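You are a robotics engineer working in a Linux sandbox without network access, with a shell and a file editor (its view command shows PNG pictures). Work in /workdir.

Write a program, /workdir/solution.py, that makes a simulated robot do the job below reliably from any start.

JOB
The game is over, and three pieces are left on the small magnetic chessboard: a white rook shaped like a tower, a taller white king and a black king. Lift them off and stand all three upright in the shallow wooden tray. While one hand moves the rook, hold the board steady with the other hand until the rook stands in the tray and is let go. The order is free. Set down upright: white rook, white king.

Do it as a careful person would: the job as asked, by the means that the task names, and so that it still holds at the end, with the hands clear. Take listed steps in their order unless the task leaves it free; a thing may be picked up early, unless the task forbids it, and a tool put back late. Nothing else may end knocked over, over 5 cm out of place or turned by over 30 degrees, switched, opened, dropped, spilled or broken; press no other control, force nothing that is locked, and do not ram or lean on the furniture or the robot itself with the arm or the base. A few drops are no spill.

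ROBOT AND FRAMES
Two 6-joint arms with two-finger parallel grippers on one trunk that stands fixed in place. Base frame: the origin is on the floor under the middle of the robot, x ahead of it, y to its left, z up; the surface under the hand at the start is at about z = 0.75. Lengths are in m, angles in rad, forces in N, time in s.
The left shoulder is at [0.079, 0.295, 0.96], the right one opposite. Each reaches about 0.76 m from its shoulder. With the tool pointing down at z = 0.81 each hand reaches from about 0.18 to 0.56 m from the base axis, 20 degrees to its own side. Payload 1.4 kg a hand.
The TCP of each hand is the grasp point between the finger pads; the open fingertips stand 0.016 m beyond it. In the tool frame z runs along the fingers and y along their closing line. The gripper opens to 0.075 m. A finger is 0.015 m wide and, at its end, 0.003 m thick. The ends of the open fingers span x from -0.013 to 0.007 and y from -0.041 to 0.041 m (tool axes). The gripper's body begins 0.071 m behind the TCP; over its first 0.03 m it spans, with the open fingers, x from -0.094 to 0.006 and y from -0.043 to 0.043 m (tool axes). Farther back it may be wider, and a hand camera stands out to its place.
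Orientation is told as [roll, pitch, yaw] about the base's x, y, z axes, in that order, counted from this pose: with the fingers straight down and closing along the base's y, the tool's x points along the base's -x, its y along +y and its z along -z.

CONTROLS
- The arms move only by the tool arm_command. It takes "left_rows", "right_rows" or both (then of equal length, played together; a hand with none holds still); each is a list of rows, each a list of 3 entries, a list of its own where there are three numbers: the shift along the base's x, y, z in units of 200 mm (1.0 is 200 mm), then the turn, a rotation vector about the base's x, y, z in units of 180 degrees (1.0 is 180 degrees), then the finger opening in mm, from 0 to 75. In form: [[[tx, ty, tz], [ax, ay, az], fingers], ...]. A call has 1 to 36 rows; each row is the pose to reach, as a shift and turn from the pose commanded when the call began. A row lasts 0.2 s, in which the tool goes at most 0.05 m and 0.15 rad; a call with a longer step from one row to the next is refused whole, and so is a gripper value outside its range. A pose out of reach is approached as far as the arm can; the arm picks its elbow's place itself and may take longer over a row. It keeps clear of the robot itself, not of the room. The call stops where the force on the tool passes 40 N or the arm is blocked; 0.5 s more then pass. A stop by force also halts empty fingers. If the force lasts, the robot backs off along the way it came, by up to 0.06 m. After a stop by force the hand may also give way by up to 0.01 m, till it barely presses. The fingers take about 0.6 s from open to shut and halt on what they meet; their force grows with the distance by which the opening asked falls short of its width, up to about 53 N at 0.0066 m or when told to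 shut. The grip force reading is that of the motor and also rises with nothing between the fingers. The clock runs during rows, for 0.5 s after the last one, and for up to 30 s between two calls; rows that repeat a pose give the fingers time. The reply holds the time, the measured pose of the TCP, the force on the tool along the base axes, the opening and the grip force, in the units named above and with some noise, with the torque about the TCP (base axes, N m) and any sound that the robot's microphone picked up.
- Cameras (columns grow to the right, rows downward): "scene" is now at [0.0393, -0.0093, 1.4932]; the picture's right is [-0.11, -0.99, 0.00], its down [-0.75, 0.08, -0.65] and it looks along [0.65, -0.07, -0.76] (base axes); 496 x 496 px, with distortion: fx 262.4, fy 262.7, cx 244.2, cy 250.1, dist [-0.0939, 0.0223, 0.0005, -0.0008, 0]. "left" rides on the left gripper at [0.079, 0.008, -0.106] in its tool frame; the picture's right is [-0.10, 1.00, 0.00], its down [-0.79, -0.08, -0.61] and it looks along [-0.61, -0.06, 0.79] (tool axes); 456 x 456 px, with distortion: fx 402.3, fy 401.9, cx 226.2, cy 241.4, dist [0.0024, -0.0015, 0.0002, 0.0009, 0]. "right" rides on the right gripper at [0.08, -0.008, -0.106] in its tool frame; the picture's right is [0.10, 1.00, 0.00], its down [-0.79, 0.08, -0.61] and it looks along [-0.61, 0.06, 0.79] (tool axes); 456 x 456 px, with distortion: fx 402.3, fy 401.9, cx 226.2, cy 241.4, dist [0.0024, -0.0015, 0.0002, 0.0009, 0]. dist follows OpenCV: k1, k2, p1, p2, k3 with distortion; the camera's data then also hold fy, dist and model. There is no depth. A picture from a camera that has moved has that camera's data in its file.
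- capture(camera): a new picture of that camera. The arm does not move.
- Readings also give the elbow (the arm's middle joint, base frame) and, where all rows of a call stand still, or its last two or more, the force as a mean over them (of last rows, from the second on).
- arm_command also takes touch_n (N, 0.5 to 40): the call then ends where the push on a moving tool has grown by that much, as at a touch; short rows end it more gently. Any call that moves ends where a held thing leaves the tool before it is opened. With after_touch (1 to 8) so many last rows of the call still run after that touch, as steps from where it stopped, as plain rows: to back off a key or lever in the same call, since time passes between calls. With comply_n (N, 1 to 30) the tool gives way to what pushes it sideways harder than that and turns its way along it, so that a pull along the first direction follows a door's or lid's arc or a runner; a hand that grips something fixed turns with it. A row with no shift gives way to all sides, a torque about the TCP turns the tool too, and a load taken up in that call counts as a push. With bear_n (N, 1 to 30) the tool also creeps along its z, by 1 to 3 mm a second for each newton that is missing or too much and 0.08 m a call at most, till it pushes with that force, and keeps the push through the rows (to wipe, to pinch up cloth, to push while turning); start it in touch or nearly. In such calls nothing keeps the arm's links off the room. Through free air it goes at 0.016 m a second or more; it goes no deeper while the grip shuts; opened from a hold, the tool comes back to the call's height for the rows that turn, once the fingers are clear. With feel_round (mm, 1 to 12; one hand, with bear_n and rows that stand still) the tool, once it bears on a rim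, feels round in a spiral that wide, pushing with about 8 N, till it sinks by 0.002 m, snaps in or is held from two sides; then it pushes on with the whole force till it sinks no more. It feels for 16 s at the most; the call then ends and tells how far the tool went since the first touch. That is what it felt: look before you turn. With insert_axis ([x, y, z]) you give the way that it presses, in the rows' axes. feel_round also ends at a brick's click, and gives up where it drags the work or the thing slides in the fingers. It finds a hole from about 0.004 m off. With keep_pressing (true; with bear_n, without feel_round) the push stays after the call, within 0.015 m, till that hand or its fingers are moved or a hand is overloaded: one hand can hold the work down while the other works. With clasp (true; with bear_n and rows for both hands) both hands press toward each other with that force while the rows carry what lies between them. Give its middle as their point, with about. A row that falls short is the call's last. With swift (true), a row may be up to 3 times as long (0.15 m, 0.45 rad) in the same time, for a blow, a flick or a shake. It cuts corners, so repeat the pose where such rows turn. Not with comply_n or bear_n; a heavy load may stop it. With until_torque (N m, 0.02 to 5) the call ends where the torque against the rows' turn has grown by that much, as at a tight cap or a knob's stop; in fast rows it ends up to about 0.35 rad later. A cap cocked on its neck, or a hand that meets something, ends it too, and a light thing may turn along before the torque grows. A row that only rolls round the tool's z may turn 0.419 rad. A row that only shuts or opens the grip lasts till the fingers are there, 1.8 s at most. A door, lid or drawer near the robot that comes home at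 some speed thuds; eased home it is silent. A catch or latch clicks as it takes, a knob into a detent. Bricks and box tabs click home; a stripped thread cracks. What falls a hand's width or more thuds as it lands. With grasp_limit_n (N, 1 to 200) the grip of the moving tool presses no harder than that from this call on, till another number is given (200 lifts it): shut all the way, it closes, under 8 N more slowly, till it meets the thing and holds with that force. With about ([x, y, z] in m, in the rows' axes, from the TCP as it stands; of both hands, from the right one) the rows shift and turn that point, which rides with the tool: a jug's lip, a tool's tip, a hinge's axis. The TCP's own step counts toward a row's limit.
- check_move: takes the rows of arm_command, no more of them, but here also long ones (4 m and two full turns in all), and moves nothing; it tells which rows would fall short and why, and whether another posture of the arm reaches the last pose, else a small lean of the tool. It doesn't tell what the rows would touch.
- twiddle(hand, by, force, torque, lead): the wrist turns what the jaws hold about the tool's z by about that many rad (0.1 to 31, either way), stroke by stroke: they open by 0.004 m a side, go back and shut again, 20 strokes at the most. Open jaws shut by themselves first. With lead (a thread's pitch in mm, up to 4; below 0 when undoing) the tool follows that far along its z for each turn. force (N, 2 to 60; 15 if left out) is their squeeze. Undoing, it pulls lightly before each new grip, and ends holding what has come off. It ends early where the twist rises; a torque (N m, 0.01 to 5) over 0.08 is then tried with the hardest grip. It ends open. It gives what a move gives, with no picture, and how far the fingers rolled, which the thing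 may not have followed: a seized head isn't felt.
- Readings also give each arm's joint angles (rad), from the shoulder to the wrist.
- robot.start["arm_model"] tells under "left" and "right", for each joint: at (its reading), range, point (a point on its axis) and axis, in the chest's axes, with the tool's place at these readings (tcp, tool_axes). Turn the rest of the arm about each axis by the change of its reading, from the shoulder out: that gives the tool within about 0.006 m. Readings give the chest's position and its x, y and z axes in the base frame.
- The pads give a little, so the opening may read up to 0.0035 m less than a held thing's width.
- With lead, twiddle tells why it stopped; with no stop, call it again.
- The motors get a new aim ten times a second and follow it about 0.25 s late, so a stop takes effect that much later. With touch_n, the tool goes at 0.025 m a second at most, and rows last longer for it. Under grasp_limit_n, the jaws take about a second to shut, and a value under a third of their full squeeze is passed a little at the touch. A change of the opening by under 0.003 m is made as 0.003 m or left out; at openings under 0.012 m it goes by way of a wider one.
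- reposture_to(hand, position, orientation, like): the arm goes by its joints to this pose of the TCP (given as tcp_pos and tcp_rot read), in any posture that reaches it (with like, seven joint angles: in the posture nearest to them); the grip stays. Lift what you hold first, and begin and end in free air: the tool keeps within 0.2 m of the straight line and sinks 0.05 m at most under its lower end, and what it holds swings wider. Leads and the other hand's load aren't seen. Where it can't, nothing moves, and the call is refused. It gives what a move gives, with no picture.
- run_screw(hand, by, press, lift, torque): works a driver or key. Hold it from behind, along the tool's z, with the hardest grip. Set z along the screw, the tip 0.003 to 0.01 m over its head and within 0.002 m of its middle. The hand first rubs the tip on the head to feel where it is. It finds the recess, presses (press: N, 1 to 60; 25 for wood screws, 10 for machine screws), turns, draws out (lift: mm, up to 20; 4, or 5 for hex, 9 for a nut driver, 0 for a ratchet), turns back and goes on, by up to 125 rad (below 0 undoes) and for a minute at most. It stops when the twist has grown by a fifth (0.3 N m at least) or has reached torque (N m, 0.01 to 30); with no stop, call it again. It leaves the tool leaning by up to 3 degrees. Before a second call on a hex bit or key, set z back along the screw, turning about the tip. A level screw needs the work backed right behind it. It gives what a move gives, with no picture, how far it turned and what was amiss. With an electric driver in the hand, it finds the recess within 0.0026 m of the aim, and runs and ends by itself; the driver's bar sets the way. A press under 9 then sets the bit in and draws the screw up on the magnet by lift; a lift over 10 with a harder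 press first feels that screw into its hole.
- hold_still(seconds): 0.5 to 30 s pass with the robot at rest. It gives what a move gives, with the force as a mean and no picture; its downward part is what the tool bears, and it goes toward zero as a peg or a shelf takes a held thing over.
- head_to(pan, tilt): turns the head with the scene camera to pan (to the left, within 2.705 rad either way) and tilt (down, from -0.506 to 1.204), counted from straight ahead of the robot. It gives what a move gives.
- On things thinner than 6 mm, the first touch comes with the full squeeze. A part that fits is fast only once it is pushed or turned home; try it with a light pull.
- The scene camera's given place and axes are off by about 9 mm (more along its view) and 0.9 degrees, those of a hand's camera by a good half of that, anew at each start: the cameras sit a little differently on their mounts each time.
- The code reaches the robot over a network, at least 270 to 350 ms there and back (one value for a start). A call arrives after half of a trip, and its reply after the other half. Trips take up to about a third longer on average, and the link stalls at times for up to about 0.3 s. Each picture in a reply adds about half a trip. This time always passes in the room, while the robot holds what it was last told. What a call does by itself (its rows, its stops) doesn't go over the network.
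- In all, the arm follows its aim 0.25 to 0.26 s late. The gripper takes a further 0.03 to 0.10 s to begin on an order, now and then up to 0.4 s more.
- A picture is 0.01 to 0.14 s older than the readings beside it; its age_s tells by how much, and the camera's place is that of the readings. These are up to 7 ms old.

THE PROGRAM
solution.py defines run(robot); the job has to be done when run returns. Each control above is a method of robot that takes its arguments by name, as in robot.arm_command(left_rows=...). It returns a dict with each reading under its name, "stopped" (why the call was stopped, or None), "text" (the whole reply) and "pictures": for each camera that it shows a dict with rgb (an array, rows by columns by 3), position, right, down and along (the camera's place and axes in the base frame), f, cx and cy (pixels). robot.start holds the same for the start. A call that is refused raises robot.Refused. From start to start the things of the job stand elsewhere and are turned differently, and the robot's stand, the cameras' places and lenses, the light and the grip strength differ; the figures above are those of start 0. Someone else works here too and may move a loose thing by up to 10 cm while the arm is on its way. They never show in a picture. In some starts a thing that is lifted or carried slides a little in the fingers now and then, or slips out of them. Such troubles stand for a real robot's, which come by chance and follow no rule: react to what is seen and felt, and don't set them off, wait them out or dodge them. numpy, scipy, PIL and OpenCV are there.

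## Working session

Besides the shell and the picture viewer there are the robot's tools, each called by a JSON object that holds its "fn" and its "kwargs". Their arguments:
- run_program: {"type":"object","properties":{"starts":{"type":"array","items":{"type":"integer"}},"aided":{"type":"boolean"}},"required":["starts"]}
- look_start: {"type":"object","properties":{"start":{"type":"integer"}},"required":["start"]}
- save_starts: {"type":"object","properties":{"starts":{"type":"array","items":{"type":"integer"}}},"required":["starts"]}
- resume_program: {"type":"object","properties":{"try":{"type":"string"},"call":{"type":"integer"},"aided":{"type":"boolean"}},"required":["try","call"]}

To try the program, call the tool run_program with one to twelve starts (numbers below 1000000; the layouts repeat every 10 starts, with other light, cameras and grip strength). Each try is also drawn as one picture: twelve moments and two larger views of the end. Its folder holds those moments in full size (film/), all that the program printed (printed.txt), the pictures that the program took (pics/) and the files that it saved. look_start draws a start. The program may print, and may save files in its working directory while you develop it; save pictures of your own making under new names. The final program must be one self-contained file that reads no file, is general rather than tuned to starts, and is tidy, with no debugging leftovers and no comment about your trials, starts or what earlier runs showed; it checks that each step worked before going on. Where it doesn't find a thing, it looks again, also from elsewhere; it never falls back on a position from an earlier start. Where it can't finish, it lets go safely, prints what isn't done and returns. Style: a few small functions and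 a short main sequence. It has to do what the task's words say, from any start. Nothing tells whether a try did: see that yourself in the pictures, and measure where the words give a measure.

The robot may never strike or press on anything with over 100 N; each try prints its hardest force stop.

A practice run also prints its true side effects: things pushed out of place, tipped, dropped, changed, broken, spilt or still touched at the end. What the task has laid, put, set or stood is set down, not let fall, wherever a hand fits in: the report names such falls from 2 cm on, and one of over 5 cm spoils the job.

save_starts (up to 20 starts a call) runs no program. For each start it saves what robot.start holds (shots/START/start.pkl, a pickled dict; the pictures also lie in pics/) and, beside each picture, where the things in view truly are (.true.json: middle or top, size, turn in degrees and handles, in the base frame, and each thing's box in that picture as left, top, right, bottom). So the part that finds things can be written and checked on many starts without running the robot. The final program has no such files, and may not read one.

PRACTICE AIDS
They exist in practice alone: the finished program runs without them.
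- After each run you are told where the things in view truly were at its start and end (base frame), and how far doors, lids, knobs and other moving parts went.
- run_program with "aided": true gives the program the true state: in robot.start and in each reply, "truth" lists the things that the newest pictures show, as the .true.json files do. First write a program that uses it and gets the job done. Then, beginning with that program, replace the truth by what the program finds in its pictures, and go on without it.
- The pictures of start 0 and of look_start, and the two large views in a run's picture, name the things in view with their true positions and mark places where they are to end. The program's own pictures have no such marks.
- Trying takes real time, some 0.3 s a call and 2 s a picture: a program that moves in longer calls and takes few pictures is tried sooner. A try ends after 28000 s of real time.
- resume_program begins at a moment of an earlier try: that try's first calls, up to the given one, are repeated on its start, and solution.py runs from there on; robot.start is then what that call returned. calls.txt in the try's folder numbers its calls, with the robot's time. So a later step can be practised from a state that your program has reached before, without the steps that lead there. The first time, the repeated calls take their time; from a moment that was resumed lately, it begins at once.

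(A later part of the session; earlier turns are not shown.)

View /workdir/pics/grid0.png

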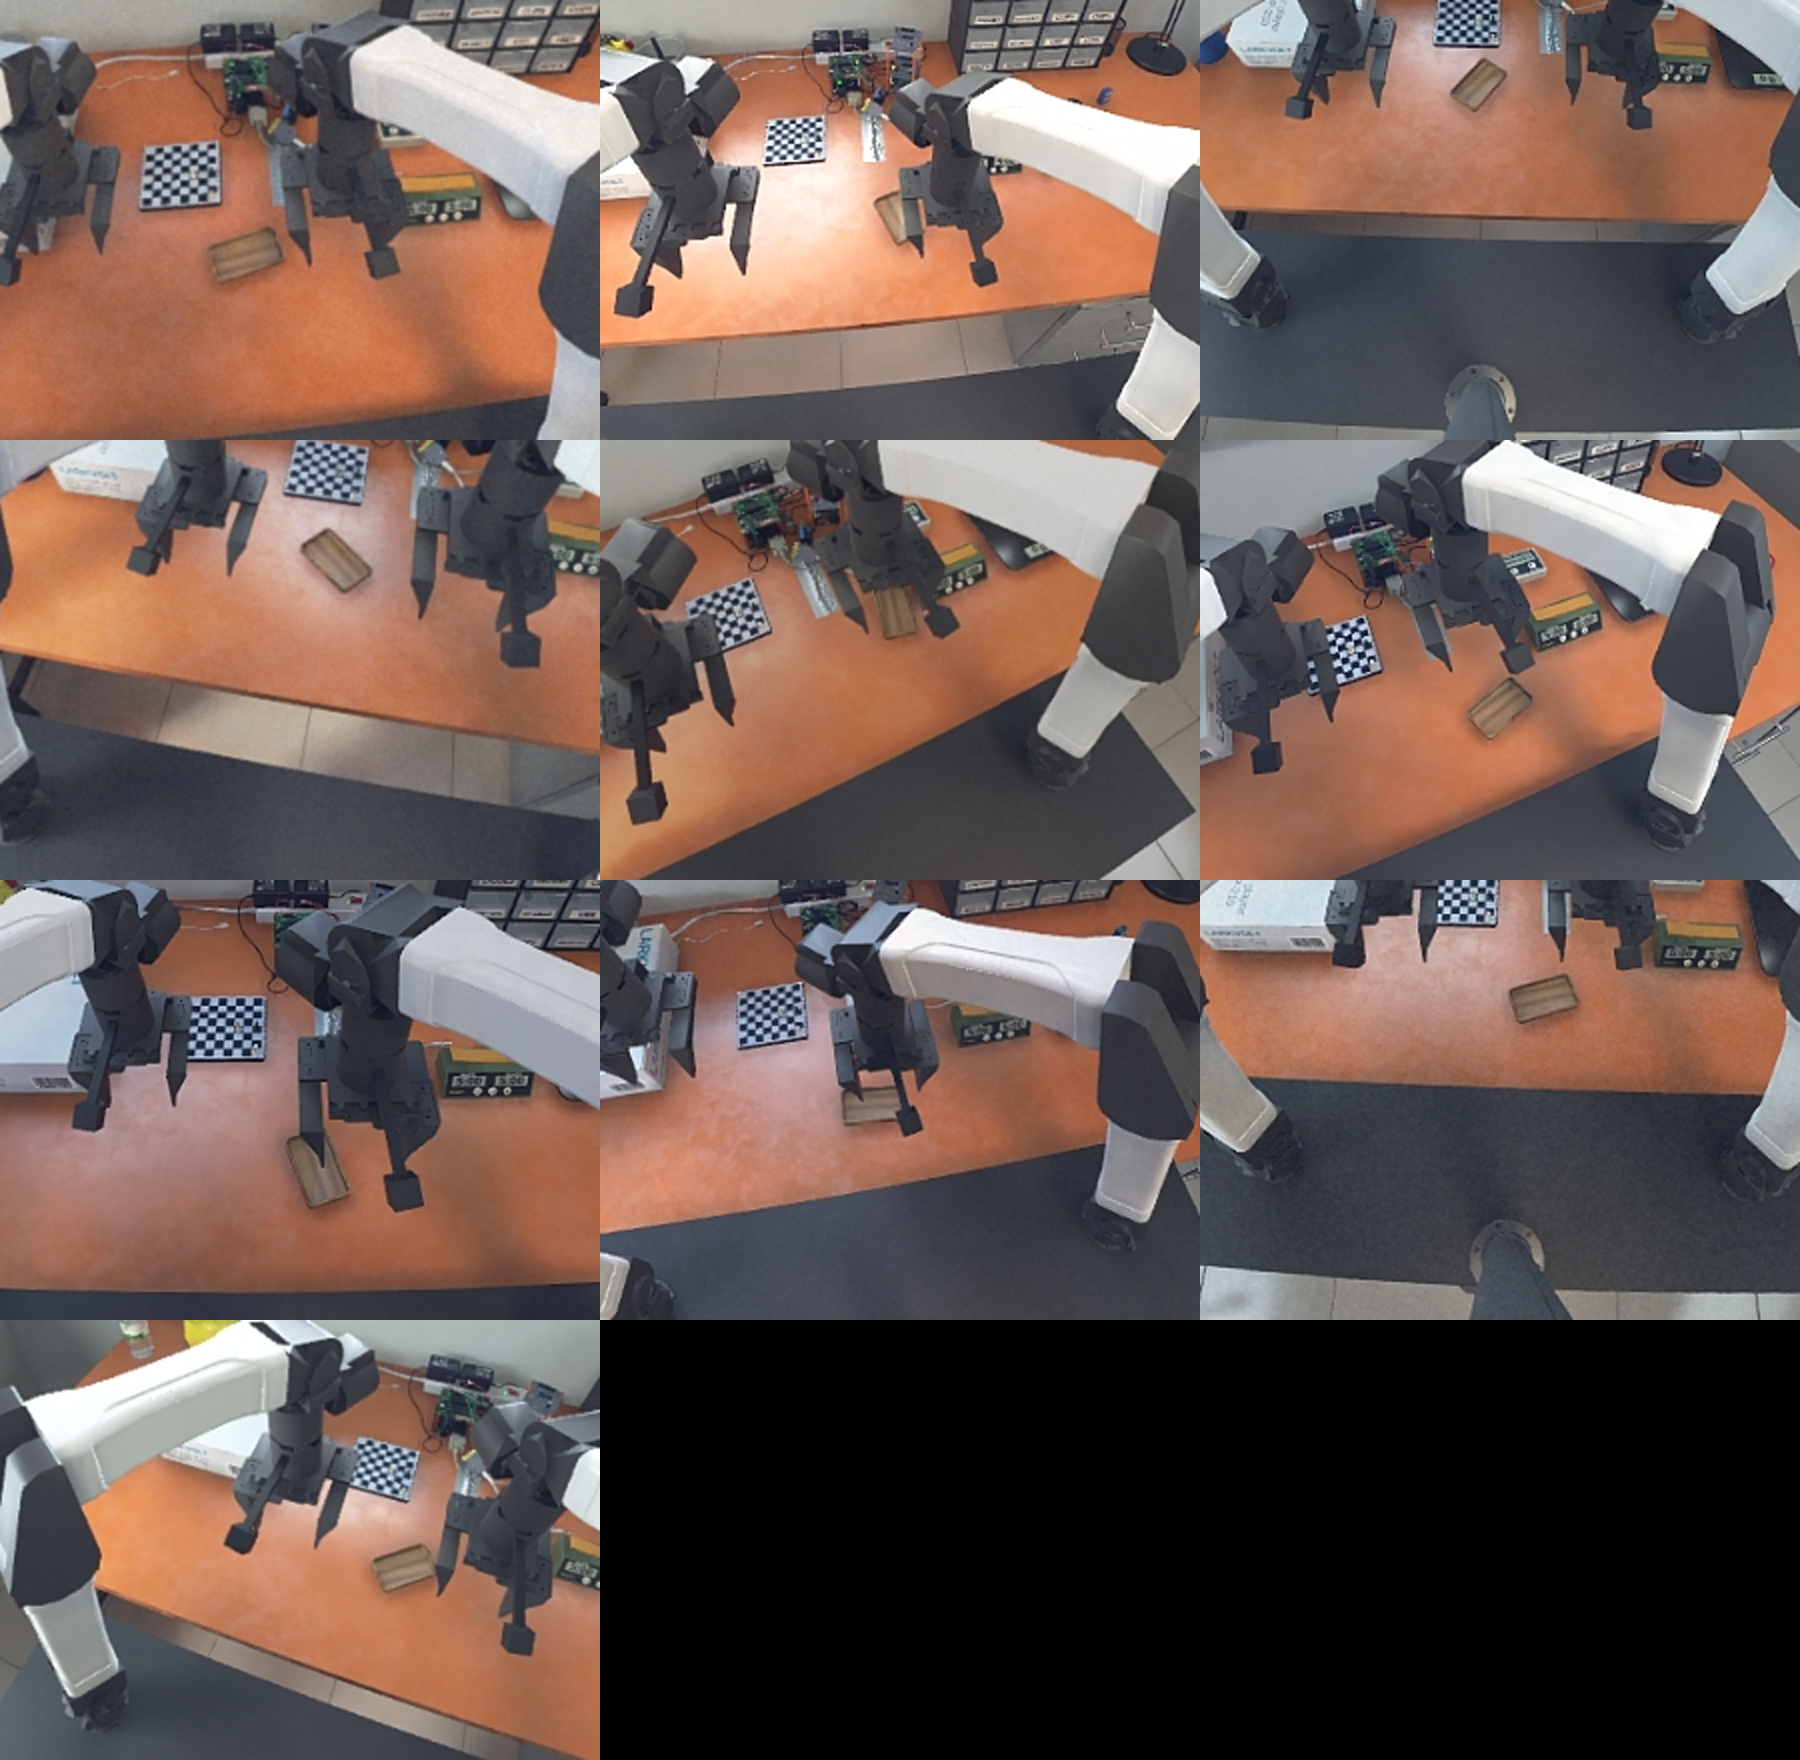

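```bash
mkdir -p /workdir/dev; cd /workdir; cat > dev/kin.py <<'EOF'
import pickle, numpy as np
from scipy.spatial.transform import Rotation as Rot
from scipy.optimize import least_squares
DOWN=np.diag([-1.,1,-1])
class Arm:
    def __init__(s,start,hand):
        m=start['arm_model'][hand]
        s.at=np.array(m['at']); s.rng=np.array(m['range']); s.pt=np.array(m['point']); s.ax=np.array(m['axis'])
        s.tcp=np.array(m['tcp']); s.R=np.array(m['tool_axes']).T
        s.c=np.array(start['chest position']); s.idx=[0,1,3,4,5,6]
    def fk(s,q):
        p=s.tcp.copy(); R=s.R.copy()
        for k in range(5,-1,-1):
            i=s.idx[k]
            r=Rot.from_rotvec(s.ax[i]/np.linalg.norm(s.ax[i])*(q[k]-s.at[i])).as_matrix()
            p=s.pt[i]+r@(p-s.pt[i]); R=r@R
        return p+s.c,R
    def ik(s,p,R,q0=None):
        lo,hi=s.rng[s.idx].T
        q0=s.at[s.idx] if q0 is None else q0
        def f(q):
            pp,RR=s.fk(q)
            return np.r_[pp-p,0.3*Rot.from_matrix(RR@R.T).as_rotvec()]
        r=least_squares(f,np.clip(q0,lo+1e-3,hi-1e-3),bounds=(lo,hi))
        return r.x,np.linalg.norm(r.fun)
def ori(yaw,tilt):
    return Rot.from_euler('z',yaw).as_matrix()@Rot.from_euler('y',-tilt).as_matrix()@DOWN
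if __name__=='__main__':
    s=pickle.load(open('shots/0/start.pkl','rb'))
    A={h:Arm(s,h) for h in ['left','right']}
    for name,p in [('1 rook',(.646,.096)),('1 bk',(.692,.096)),('1 wk',(.692,.127)),('3 rook',(.646,-.004)),('3 bk',(.692,-.004)),('3 wk',(.692,.027)),('2 rook',(.596,-.004)),('2 bk',(.642,-.004)),('2 wk',(.642,.027)),('0 rook',(.546,.046)),('0 bk',(.592,.046)),('0 wk',(.592,.077)),('7 rook',(.496,.096)),('7 wk',(.542,.127)),('4 wk',(.542,.027))]:
        out=[]
        for h,sy in [('left',.3),('right',-.3)]:
            yaw=np.arctan2(p[1]-sy,p[0]-.06)
            res=None
            for t in range(0,90,2):
                R=ori(yaw,np.radians(t))
                P=np.array([*p,0.773])-0.008*R[:,2]
                q,e=A[h].ik(P,R)
                if e<3e-4: res=(t,q.round(2)); break
            out.append((h,res))
        print(name,out)
EOF
python3 dev/kin.py
```

```text
1 rook [('left', (32, array([0.34, 1.31, 0.59, 0.69, 1.57, 0.  ]))), ('right', (54, array([ 0.59,  1.46,  0.49,  0.25,  1.57, -0.  ])))]
1 bk [('left', (42, array([0.31, 1.38, 0.51, 0.51, 1.57, 0.  ]))), ('right', (68, array([ 0.56,  1.6 ,  0.4 , -0.04,  1.57, -0.  ])))]
1 wk [('left', (40, array([0.27, 1.36, 0.54, 0.54, 1.57, 0.  ]))), ('right', (80, array([ 0.59,  1.72,  0.34, -0.32,  1.57, -0.  ])))]
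3 rook [('left', (40, array([0.48, 1.45, 0.36, 0.63, 1.57, 0.  ]))), ('right', (40, array([ 0.47,  1.38,  0.51,  0.55,  1.57, -0.  ])))]
3 bk [('left', (52, array([0.45, 1.46, 0.47, 0.31, 1.57, 0.  ]))), ('right', (50, array([ 0.44,  1.52,  0.32,  0.43,  1.57, -0.  ])))]
3 wk [('left', (48, array([0.41, 1.45, 0.44, 0.41, 1.57, 0.  ]))), ('right', (54, array([ 0.48,  1.58,  0.24,  0.38,  1.57, -0.  ])))]
2 rook [('left', (30, array([0.52, 1.36, 0.47, 0.79, 1.57, 0.  ]))), ('right', (30, array([ 0.5 ,  1.3 ,  0.58,  0.73,  1.57, -0.  ])))]
2 bk [('left', (40, array([0.48, 1.38, 0.5 , 0.56, 1.57, 0.  ]))), ('right', (38, array([ 0.47,  1.46,  0.32,  0.7 ,  1.57, -0.  ])))]
2 wk [('left', (36, array([0.44, 1.41, 0.42, 0.69, 1.57, 0.  ]))), ('right', (42, array([ 0.51,  1.44,  0.39,  0.57,  1.57, -0.  ])))]
0 rook [('left', (14, array([0.48, 1.38, 0.37, 1.15, 1.57, 0.  ]))), ('right', (26, array([ 0.62,  1.31,  0.55,  0.83,  1.57, -0.  ])))]
0 bk [('left', (24, array([0.45, 1.33, 0.49, 0.9 , 1.57, 0.  ]))), ('right', (34, array([ 0.58,  1.39,  0.43,  0.73,  1.57, -0.  ])))]
0 wk [('left', (22, array([0.4 , 1.28, 0.59, 0.88, 1.57, 0.  ]))), ('right', (38, array([ 0.62,  1.43,  0.38,  0.66,  1.57, -0.  ])))]
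7 rook [('left', (0, array([0.44, 1.29, 0.57, 1.28, 1.57, 0.  ]))), ('right', (24, array([ 0.74,  1.32,  0.52,  0.88,  1.57, -0.  ])))]
7 wk [('left', (6, array([0.35, 1.36, 0.42, 1.26, 1.57, 0.  ]))), ('right', (36, array([ 0.72,  1.42,  0.38,  0.71,  1.57, -0.  ])))]
4 wk [('left', (16, array([0.52, 1.32, 0.5 , 1.04, 1.57, 0.  ]))), ('right', (22, array([ 0.6 ,  1.35,  0.44,  0.96,  1.57, -0.  ])))]
```

```bash
cd /workdir; cat > dev/common.py <<'EOF'
import pickle, numpy as np, cv2
from scipy.spatial.transform import Rotation as Rot
DOWN=np.diag([-1.,1,-1])
def ori(yaw,tilt):
    return Rot.from_euler('z',np.radians(yaw)).as_matrix()@Rot.from_euler('y',-np.radians(tilt)).as_matrix()@DOWN
def pose(r,h):
    return np.array(r[h+'_tcp_pos']),Rot.from_euler('xyz',r[h+'_tcp_rot']).as_matrix()@DOWN
class X:
    def __init__(s,robot):
        s.robot=robot; s.r=robot.start; s.cmd={h:pose(s.r,h) for h in ['left','right']}
        s.op={h:min(75,s.r[h+'_opening']*1000) for h in ['left','right']}; s.log=[]
    def go(s,h,p,R=None,op=None,step=0.03,hold=2,**kw):
        p0,R0=s.cmd[h]; R=R0 if R is None else R; op=s.op[h] if op is None else op
        d=np.array(p)-p0; w=Rot.from_matrix(R@R0.T).as_rotvec()
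        n=max(1,int(np.ceil(max(np.linalg.norm(d)/step,np.linalg.norm(w)/0.12))))
        rows=[[list(d*min(1,k/n)/.2),list(w*min(1,k/n)/np.pi),op] for k in range(1,n+1+hold)]
        s.r=s.robot.arm_command(**{h+'_rows':rows},**kw)
        s.cmd[h]=(np.array(p),R); s.op[h]=op
        pp,RR=pose(s.r,h)
        print('go',h,np.round(p,4),'err mm',np.round((pp-p)*1000,1),'deg',np.degrees(Rot.from_matrix(RR@R.T).as_rotvec()).round(2),'F',s.r[h+'_contact_force'],'op',s.r[h+'_opening'],'stop',s.r['stopped'],'pics',list(s.r['pictures']),'t',s.r['time_s'])
        s.log.append(s.r)
        return s.r
    def cap(s,c):
        r=s.robot.capture(camera=c); s.log.append(r); return r
    def save(s):
        pickle.dump(s.log,open('log.pkl','wb'))
EOF
cat dev/common.py > solution.py; cat >> solution.py <<'EOF'
def run(robot):
    x=X(robot)
    print([t['name'] for t in robot.start['truth']] if isinstance(robot.start['truth'],list) else robot.start['truth'])
    x.go('right',[.30,-.30,.97])
    print(x.r['text']); print(x.r.keys())
    x.go('left',[.30,.30,.97])
    r=robot.head_to(pan=0,tilt=0.95); print(r['text']); x.log.append(r)
    r=x.cap('scene'); print(r['text'])
    x.go('left',[.47,.10,.88],ori(-20,0)); x.cap('left')
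    x.go('left',[.50,.09,.83],ori(-20,15)); x.cap('left')
    x.go('left',[.50,.09,.83],op=30); x.cap('left')
    x.go('left',[.50,.09,.83],op=0,hold=4); x.cap('left')
    x.go('left',[.42,.15,.88],ori(0,45),op=30); x.cap('left')
    x.go('right',[.40,-.12,.92],ori(90,30)); x.cap('right')
    x.go('right',[.36,-.08,.90],ori(90,45)); x.cap('right')
    x.go('right',[.30,-.30,.97],ori(0,0))
    x.go('left',[.50,.07,.82],ori(-20,45),op=30); x.cap('left')
    x.cap('scene')
    x.save()
EOF
```

```text
(no output)
```

{"fn": "run_program", "kwargs": {"starts": [0], "aided": true}}

```text
start 0: the program ran to its end; ended at 35 s after 22 calls; force stops 0; side effects: none; picture: runs/003_start0/film.png
truly, at the start (base frame, m): folding chessboard middle [0.566, 0.1, 0.755], turned -90.0 degrees; piece tray top [0.436, -0.004, 0.754], turned 105.0 degrees; wooden piece tray middle [0.436, -0.004, 0.757], turned 105.0 degrees; clock start and pause key middle [0.465, -0.302, 0.767], slid to -0.0 (shut 0.0, open 0.002); clock lever middle [0.508, -0.32, 0.8], turned to 3.5 degrees (shut -4.0, open 4.0); chess clock middle [0.495, -0.32, 0.773], turned -90.0 degrees; far chessboard half middle [0.635, 0.1, 0.758], turned to -0.0 degrees (shut 180.0, open 0.0); white serial lead middle [0.587, -0.178, 0.755]; carton lid middle [0.649, 0.424, 0.833], turned to -0.0 degrees (shut 0.0, open 150.0); white carton middle [0.649, 0.43, 0.791], turned -90.0 degrees; beige serial lead middle [0.658, -0.134, 0.754]; grey serial plug middle [0.656, -0.098, 0.766], turned -47.0 degrees; thin wire offcut middle [0.69, 0.014, 0.75]; yellow gender changer middle [0.687, -0.07, 0.766], turned -47.0 degrees; round power plug middle [0.729, -0.004, 0.814], turned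 -90.0 degrees; serial link tester middle [0.662, -0.299, 0.763], turned -90.0 degrees
truly, at the end (base frame, m): white rook middle [0.546, 0.046, 0.77], turned -98.0 degrees; folding chessboard middle [0.566, 0.1, 0.755], turned -90.0 degrees; piece tray top [0.436, -0.004, 0.754], turned 105.0 degrees; black king middle [0.592, 0.046, 0.773], turned -90.0 degrees; white king middle [0.592, 0.077, 0.773], turned -90.0 degrees; wooden piece tray middle [0.436, -0.004, 0.757], turned 105.0 degrees; far chessboard half middle [0.635, 0.1, 0.758], turned to -0.0 degrees (shut 180.0, open 0.0); thin wire offcut middle [0.69, 0.014, 0.75]; grey serial plug middle [0.656, -0.098, 0.766], turned -47.0 degrees; yellow gender changer middle [0.687, -0.07, 0.766], turned -47.0 degrees; round power plug middle [0.729, -0.004, 0.814], turned -90.0 degrees; beige serial plug middle [0.711, -0.042, 0.761], turned -90.0 degrees; clock start and pause key middle [0.465, -0.302, 0.767], slid to -0.0 (shut 0.0, open 0.002); clock plus one minute key middle [0.465, -0.326, 0.767], slid to -0.0 (shut 0.0, open 0.002); clock reset key middle [0.465, -0.35, 0.767], slid to -0.0 (shut 0.0, open 0.002); clock lever middle [0.508, -0.32, 0.8], turned to 3.5 degrees (shut -4.0, open 4.0)
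truly, parts that move: clock start and pause key slides from 0 (shut) to 2 (open) mm: -0 at the start, -0 to -0 on the way, -0 at the end; clock lever turns from -4 (shut) to 4 (open) degrees: 3.5 at the start, 3.5 to 3.5 on the way, 3.5 at the end; far chessboard half turns from 180 (shut) to 0 (open) degrees: -0 at the start, -0 to -0 on the way, -0 at the end; carton lid turns from 0 (shut) to 150 (open) degrees: -0 at the start, -0 to -0 on the way, -0 at the end; clock plus one minute key slides from 0 (shut) to 2 (open) mm: -0 at the start, -0 to -0 on the way, -0 at the end; clock reset key slides from 0 (shut) to 2 (open) mm: -0 at the start, -0 to -0 on the way, -0 at the end
ict_keys(['stopped', 'text', 'time_s', 'left_tcp_pos', 'left_tcp_rot', 'left_contact_force', 'left_mean force', 'left_moment', 'left_opening', 'left_finger_force', 'left_joint angles', 'left_elbow', 'right_tcp_pos', 'right_tcp_rot', 'right_contact_force', 'right_mean force', 'right_moment', 'right_opening', 'right_finger_force', 'right_joint angles', 'right_elbow', "right joints allow a turn about the tool's z of", 'chest position', 'chest axes', 'head pan, tilt', 'truth', 'pictures'])
go left [0.3  0.3  0.97] err mm [ 5.3 -0.6 -0.6] deg [ 0.29 -0.11  0.23] F [3.4, 0.4, 0.1] op 0.0751 stop None pics [] t 4.7
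time_s: 6.0
left_tcp_pos: [0.3048, 0.2995, 0.9695]
left_tcp_rot: [0.007, 0.0, 0.002]
left_contact_force: [4.1, -1.0, 0.8]
left_moment: [0.03, -0.01, 0.03]
left_opening: 0.0751
left_finger_force: 0.1
left_joint angles: [0.005, 0.065, 0.0, 1.801, 1.278, 1.578, 0.007]
left_elbow: [0.0971, 0.3, 1.2229]
right_tcp_pos: [0.3001, -0.3009, 0.9682]
right_tcp_rot: [0.003, 0.002, 0.002]
right_contact_force: [3.9, 0.8, 0.8]
right_moment: [-0.08, 0.01, -0.02]
right_opening: 0.0751
right_finger_force: 0.1
right_joint angles: [-0.003, 0.051, 0.0, 1.82, 1.274, 1.567, -0.005]
right_elbow: [0.0929, -0.2998, 1.2241]
chest position: [-0.0, 0.0003, 0.96]
chest axes: [[1.0, 0.0, 0.0], [0.0, 1.0, 0.0], [0.0, 0.0, 1.0]]
head pan, tilt: [-0.002, 0.948]
taken
go left [0.47 0.1  0.88] err mm [-1.5  0.3  4.5] deg [-0.17 -0.12  0.29] F [-7.7, 3.7, -1.2] op 0.0751 stop None pics [] t 9.7
go left [0.5  0.09 0.83] err mm [-0.9  0.9 -5.2] deg [0.13 0.67 0.15] F [6.8, -3.4, -1.1] op 0.0751 stop None pics [] t 12.0
go left [0.5  0.09 0.83] err mm [-1.4  1.4 -5.3] deg [0.31 0.85 0.23] F [-1.5, 0.2, -0.6] op 0.0304 stop None pics [] t 14.6
go left [0.5  0.09 0.83] err mm [-0.9  0.9 -5.2] deg [0.23 0.64 0.18] F [5.2, -2.9, 0.1] op 0.0 stop None pics [] t 17.1
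go left [0.42 0.15 0.88] err mm [ 1.6 -0.4 -1.5] deg [ 0.08  0.48 -0.32] F [3.6, -1.5, 0.4] op 0.0299 stop None pics [] t 19.9
go right [ 0.4  -0.12  0.92] err mm [-2.3 -2.5  0.6] deg [-0.38 -0.1  -0.56] F [-3.3, -0.8, -0.5] op 0.0751 stop None pics [] t 24.4
go right [ 0.36 -0.08  0.9 ] err mm [ 1.6 -1.  -2.7] deg [-0.6   0.08 -0.31] F [5.0, 0.7, 0.0] op 0.0751 stop None pics [] t 26.6
go right [ 0.3  -0.3   0.97] err mm [-1.1  0.4  0. ] deg [0.17 0.   0.57] F [-3.6, 0.0, -1.7] op 0.0751 stop None pics [] t 31.3
go left [0.5  0.07 0.82] err mm [-2.9  3.9  2. ] deg [0.26 0.11 0.49] F [-4.0, 3.0, 1.0] op 0.0299 stop None pics [] t 33.5
```

```bash
cd /workdir; ls -R runs/003_start0; head -60 runs/003_start0/printed.txt | cut -c1-400; cat runs/003_start0/calls.txt | cut -c1-200
```

```text
runs/003_start0:
calls.txt
film
film.png
log.pkl
pics
printed.txt
solution.py

runs/003_start0/film:
00_0s.png
01_6s.png
02_6s.png
03_6s.png
04_12s.png
05_17s.png
06_17s.png
07_24s.png
08_31s.png
09_34s.png
10_34s.png
11_35s.png

runs/003_start0/pics:
000_left.json
000_left.png
000_right.json
000_right.png
000_scene.json
000_scene.png
005_scene.json
005_scene.png
007_left.json
007_left.png
010_left.json
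010_left.png
012_left.json
012_left.png
015_left.json
015_left.png
017_left.json
017_left.png
020_right.json
020_right.png
022_right.json
022_right.png
026_left.json
026_left.png
027_scene.json
027_scene.png
['folding chessboard', 'piece tray', 'wooden piece tray', 'clock start and pause key', 'clock lever', 'chess clock', 'far chessboard half', 'white serial lead', 'carton lid', 'white carton', 'beige serial lead', 'grey serial plug', 'thin wire offcut', 'yellow gender changer', 'round power plug', 'serial link tester']
go right [ 0.3  -0.3   0.97] err mm [ 0.2 -0.9 -1.8] deg [-0.52  0.4  -0.  ] F [2.6, 1.0, 1.4] op 0.0751 stop None pics [] t 2.5
time_s: 2.5
left_tcp_pos: [0.3697, 0.2044, 0.9408]
left_tcp_rot: [0.003, 0.0, 0.0]
left_contact_force: [-0.3, 0.6, 0.2]
left_mean force: [-0.06, -0.14, -0.21]
left_moment: [0.04, 0.0, 0.0]
left_opening: 0.0751
left_finger_force: 0.0
left_joint angles: [0.265, 0.372, 0.0, 1.538, 1.234, 1.573, 0.265]
left_elbow: [0.1721, 0.27, 1.2062]
right_tcp_pos: [0.3002, -0.3009, 0.9682]
right_tcp_rot: [0.003, 0.002, 0.002]
right_contact_force: [2.6, 1.0, 1.4]
right_mean force: [3.97, 0.27, 1.16]
right_moment: [-0.1, 0.01, -0.04]
right_opening: 0.0751
right_finger_force: 0.0
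right_joint angles: [-0.003, 0.051, 0.0, 1.82, 1.274, 1.567, -0.005]
right_elbow: [0.0929, -0.2998, 1.2241]
right joints allow a turn about the tool's z of: [2.094, -2.094]
chest position: [-0.0, 0.0003, 0.96]
chest axes: [[1.0, 0.0, 0.0], [0.0, 1.0, 0.0], [0.0, 0.0, 1.0]]
head pan, tilt: [-0.108, 0.862]
dict_keys(['stopped', 'text', 'time_s', 'left_tcp_pos', 'left_tcp_rot', 'left_contact_force', 'left_mean force', 'left_moment', 'left_opening', 'left_finger_force', 'left_joint angles', 'left_elbow', 'right_tcp_pos', 'right_tcp_rot', 'right_contact_force', 'right_mean force', 'right_moment', 'right_opening', 'right_finger_force', 'right_joint angles', 'right_elbow', "right joints allow a turn abou
go left [0.3  0.3  0.97] err mm [ 5.3 -0.6 -0.6] deg [ 0.29 -0.11  0.23] F [3.4, 0.4, 0.1] op 0.0751 stop None pics [] t 4.7
time_s: 6.0
left_tcp_pos: [0.3048, 0.2995, 0.9695]
left_tcp_rot: [0.007, 0.0, 0.002]
left_contact_force: [4.1, -1.0, 0.8]
left_moment: [0.03, -0.01, 0.03]
left_opening: 0.0751
left_finger_force: 0.1
left_joint angles: [0.005, 0.065, 0.0, 1.801, 1.278, 1.578, 0.007]
left_elbow: [0.0971, 0.3, 1.2229]
right_tcp_pos: [0.3001, -0.3009, 0.9682]
right_tcp_rot: [0.003, 0.002, 0.002]
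right_contact_force: [3.9, 0.8, 0.8]
right_moment: [-0.08, 0.01, -0.02]
right_opening: 0.0751
right_finger_force: 0.1
right_joint angles: [-0.003, 0.051, 0.0, 1.82, 1.274, 1.567, -0.005]
right_elbow: [0.0929, -0.2998, 1.2241]
chest position: [-0.0, 0.0003, 0.96]
chest axes: [[1.0, 0.0, 0.0], [0.0, 1.0, 0.0], [0.0, 0.0, 1.0]]
head pan, tilt: [-0.002, 0.948]
taken
go left [0.47 0.1  0.88] err mm [-1.5  0.3  4.5] deg [-0.17 -0.12  0.29] F [-7.7, 3.7, -1.2] op 0.0751 stop None pics [] t 9.7
go left [0.5  0.09 0.83] err mm [-0.9  0.9 -5.2] deg [0.13 0.67 0.15] F [6.8, -3.4, -1.1] op 0.0751 stop None pics [] t 12.0
go left [0.5  0.09 0.83] err mm [-1.4  1.4 -5.3] deg [0.31 0.85 0.23] F [-1.5, 0.2, -0.6] op 0.0304 stop None pics [] t 14.6
go left [0.5  0.09 0.83] err mm [-0.9  0.9 -5.2] deg [0.23 0.64 0.18] F [5.2, -2.9, 0.1] op 0.0 stop None pics [] t 17.1
go left [0.42 0.15 0.88] err mm [ 1.6 -0.4 -1.5] deg [ 0.08  0.48 -0.32] F [3.6, -1.5, 0.4] op 0.0299 stop None pics [] t 19.9
go right [ 0.4  -0.12  0.92] err mm [-2.3 -2.5  0.6] deg [-0.38 -0.1  -0.56] F [-3.3, -0.8, -0.5] op 0.0751 stop None pics [] t 24.4
go right [ 0.36 -0.08  0.9 ] err mm [ 1.6 -1.  -2.7] deg [-0.6   0.08 -0.31] F [5.0, 0.7, 0.0] op 0.0751 stop None pics [] t 26.6
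go right [ 0.3  -0.3   0.97] err mm [-1.1  0.4  0. ] deg [0.17 0.   0.57] F [-3.6, 0.0, -1.7] op 0.0751 stop None pics [] t 31.3
go left [0.5  0.07 0.82] err mm [-2.9  3.9  2. ] deg [0.26 0.11 0.49] F [-4.0, 3.0, 1.0] op 0.0299 stop None pics [] t 33.5
1 2.5 s arm_command
2 4.7 s arm_command
3 6.0 s head_to
4 6.3 s capture
5 9.7 s arm_command
6 10.0 s capture
7 12.0 s arm_command
8 12.3 s capture
9 14.6 s arm_command
10 14.9 s capture
11 17.1 s arm_command
12 17.4 s capture
13 19.9 s arm_command
14 20.2 s capture
15 24.4 s arm_command
16 24.7 s capture
17 26.6 s arm_command
18 26.9 s capture
19 31.3 s arm_command
20 33.5 s arm_command
21 33.8 s capture
22 34.2 s capture
```

View /workdir/runs/003_start0/film.png

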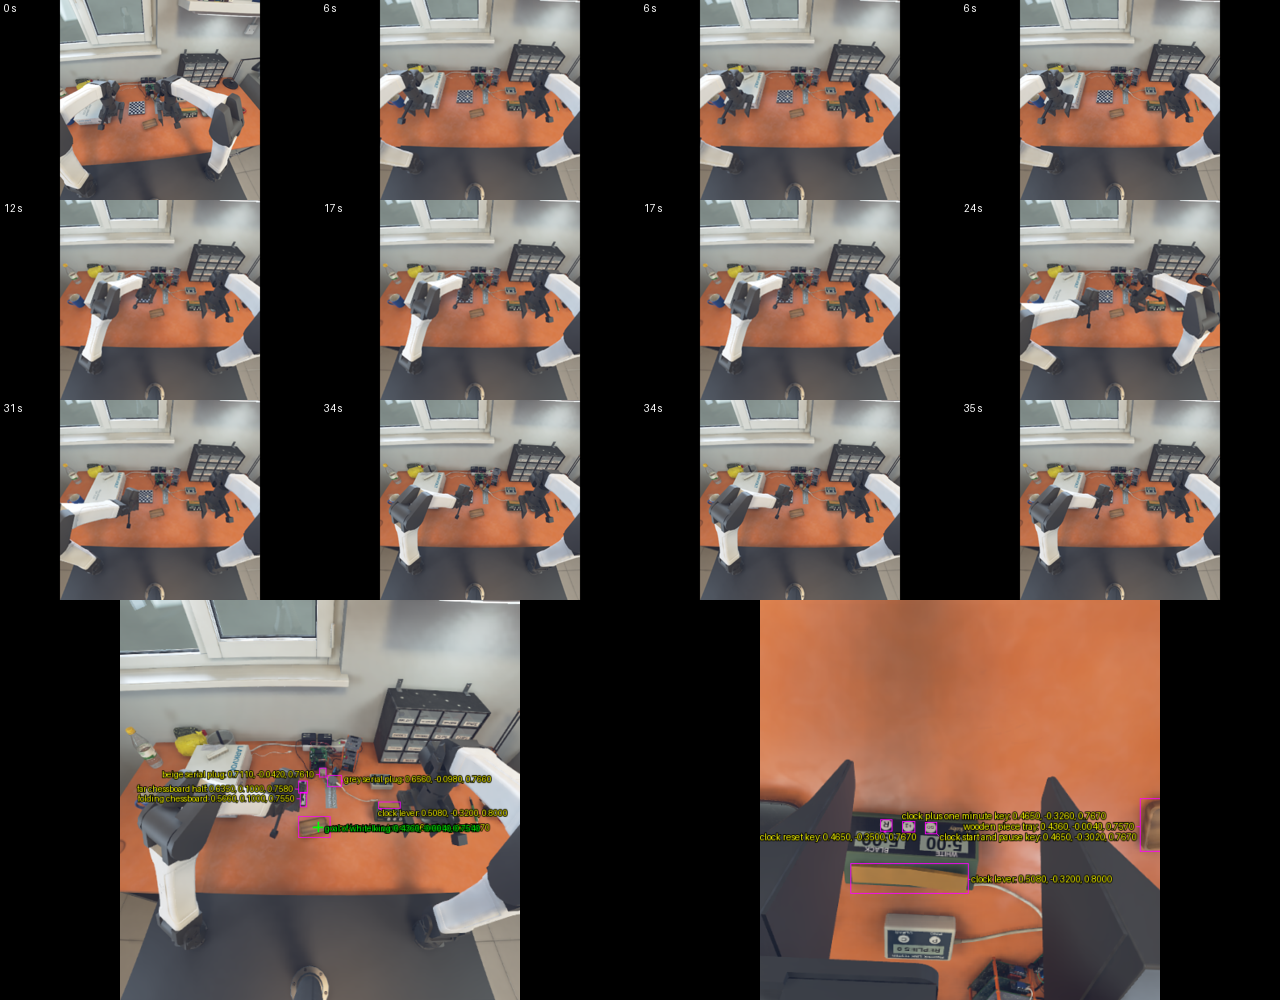

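```bash
cd /workdir; cat > dev/mont.py <<'EOF'
import sys, cv2, numpy as np, glob, os
def mont(files,out,cols=3,scale=1.3,rot=True):
    ims=[]
    for f in files:
        im=cv2.imread(f)
        if rot and 'scene' not in f: im=im[::-1,::-1]
        im=cv2.resize(im,(int(456*scale),int(456*scale)),interpolation=cv2.INTER_CUBIC)
        cv2.putText(im,os.path.basename(f),(5,15),0,.5,(0,255,255),1); ims.append(im)
    while len(ims)%cols: ims.append(np.zeros_like(ims[0]))
    cv2.imwrite(out,np.vstack([np.hstack(ims[i:i+cols]) for i in range(0,len(ims),cols)]))
if __name__=='__main__':
    mont(sys.argv[4:],sys.argv[1],int(sys.argv[2]),float(sys.argv[3]))
EOF
python3 dev/mont.py pics/m.png 3 1.35 $(ls runs/003_start0/pics/0[012][0-9]_*.png | grep -v 000_ | head -9)
```

```text
(no output)
```

View /workdir/pics/m.png

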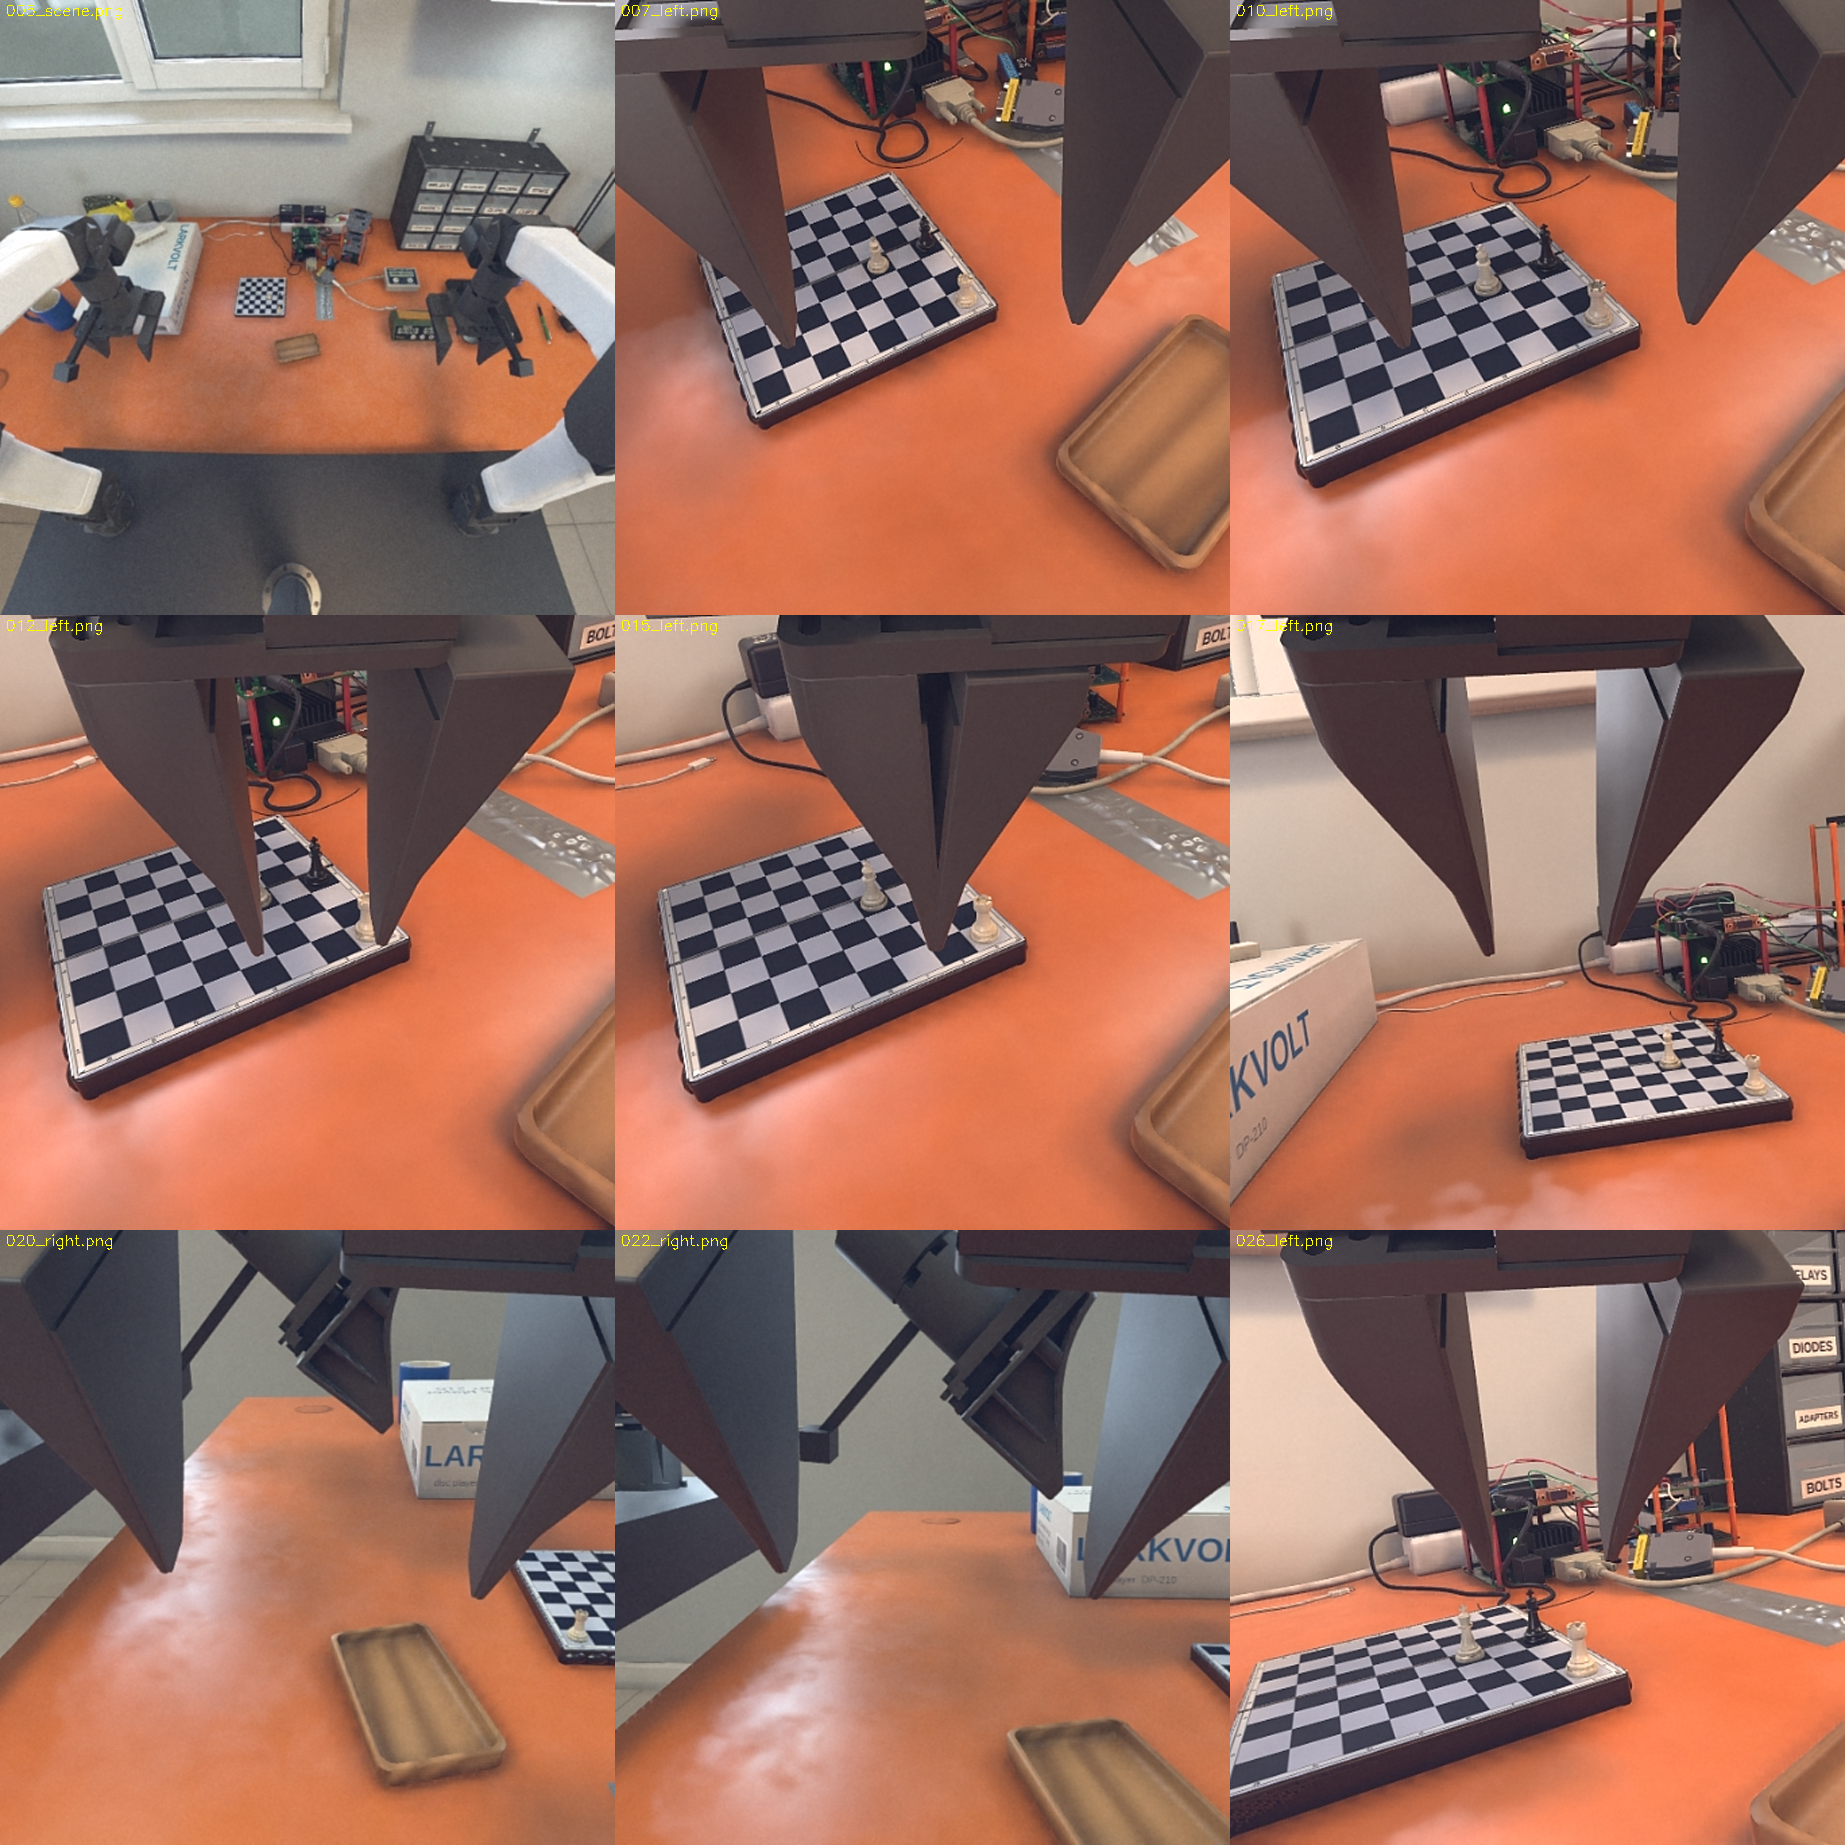

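```bash
cd /workdir; python3 -c "
import cv2,numpy as np
def L(f): return cv2.imread('runs/003_start0/pics/'+f)[::-1,::-1]
def g(a): return (255*(a/255.)**0.6).astype(np.uint8)
a=g(cv2.resize(L('022_right.png')[0:220,120:380],None,fx=4,fy=4,interpolation=cv2.INTER_CUBIC))
b=cv2.resize(L('026_left.png')[230:350,150:300],None,fx=7,fy=7,interpolation=cv2.INTER_CUBIC)
c=g(cv2.resize(L('020_right.png')[0:220,120:380],None,fx=4,fy=4,interpolation=cv2.INTER_CUBIC))
d=cv2.resize(L('015_left.png')[160:280,160:310],None,fx=7,fy=7,interpolation=cv2.INTER_CUBIC)
o=np.zeros((1760,2090,3),np.uint8)
o[:880,:1040]=a;o[880:,:1040]=c;o[:840,1040:]=b;o[880:880+840,1040:]=d
cv2.imwrite('pics/m.png',o)
"
```

```text
(no output)
```

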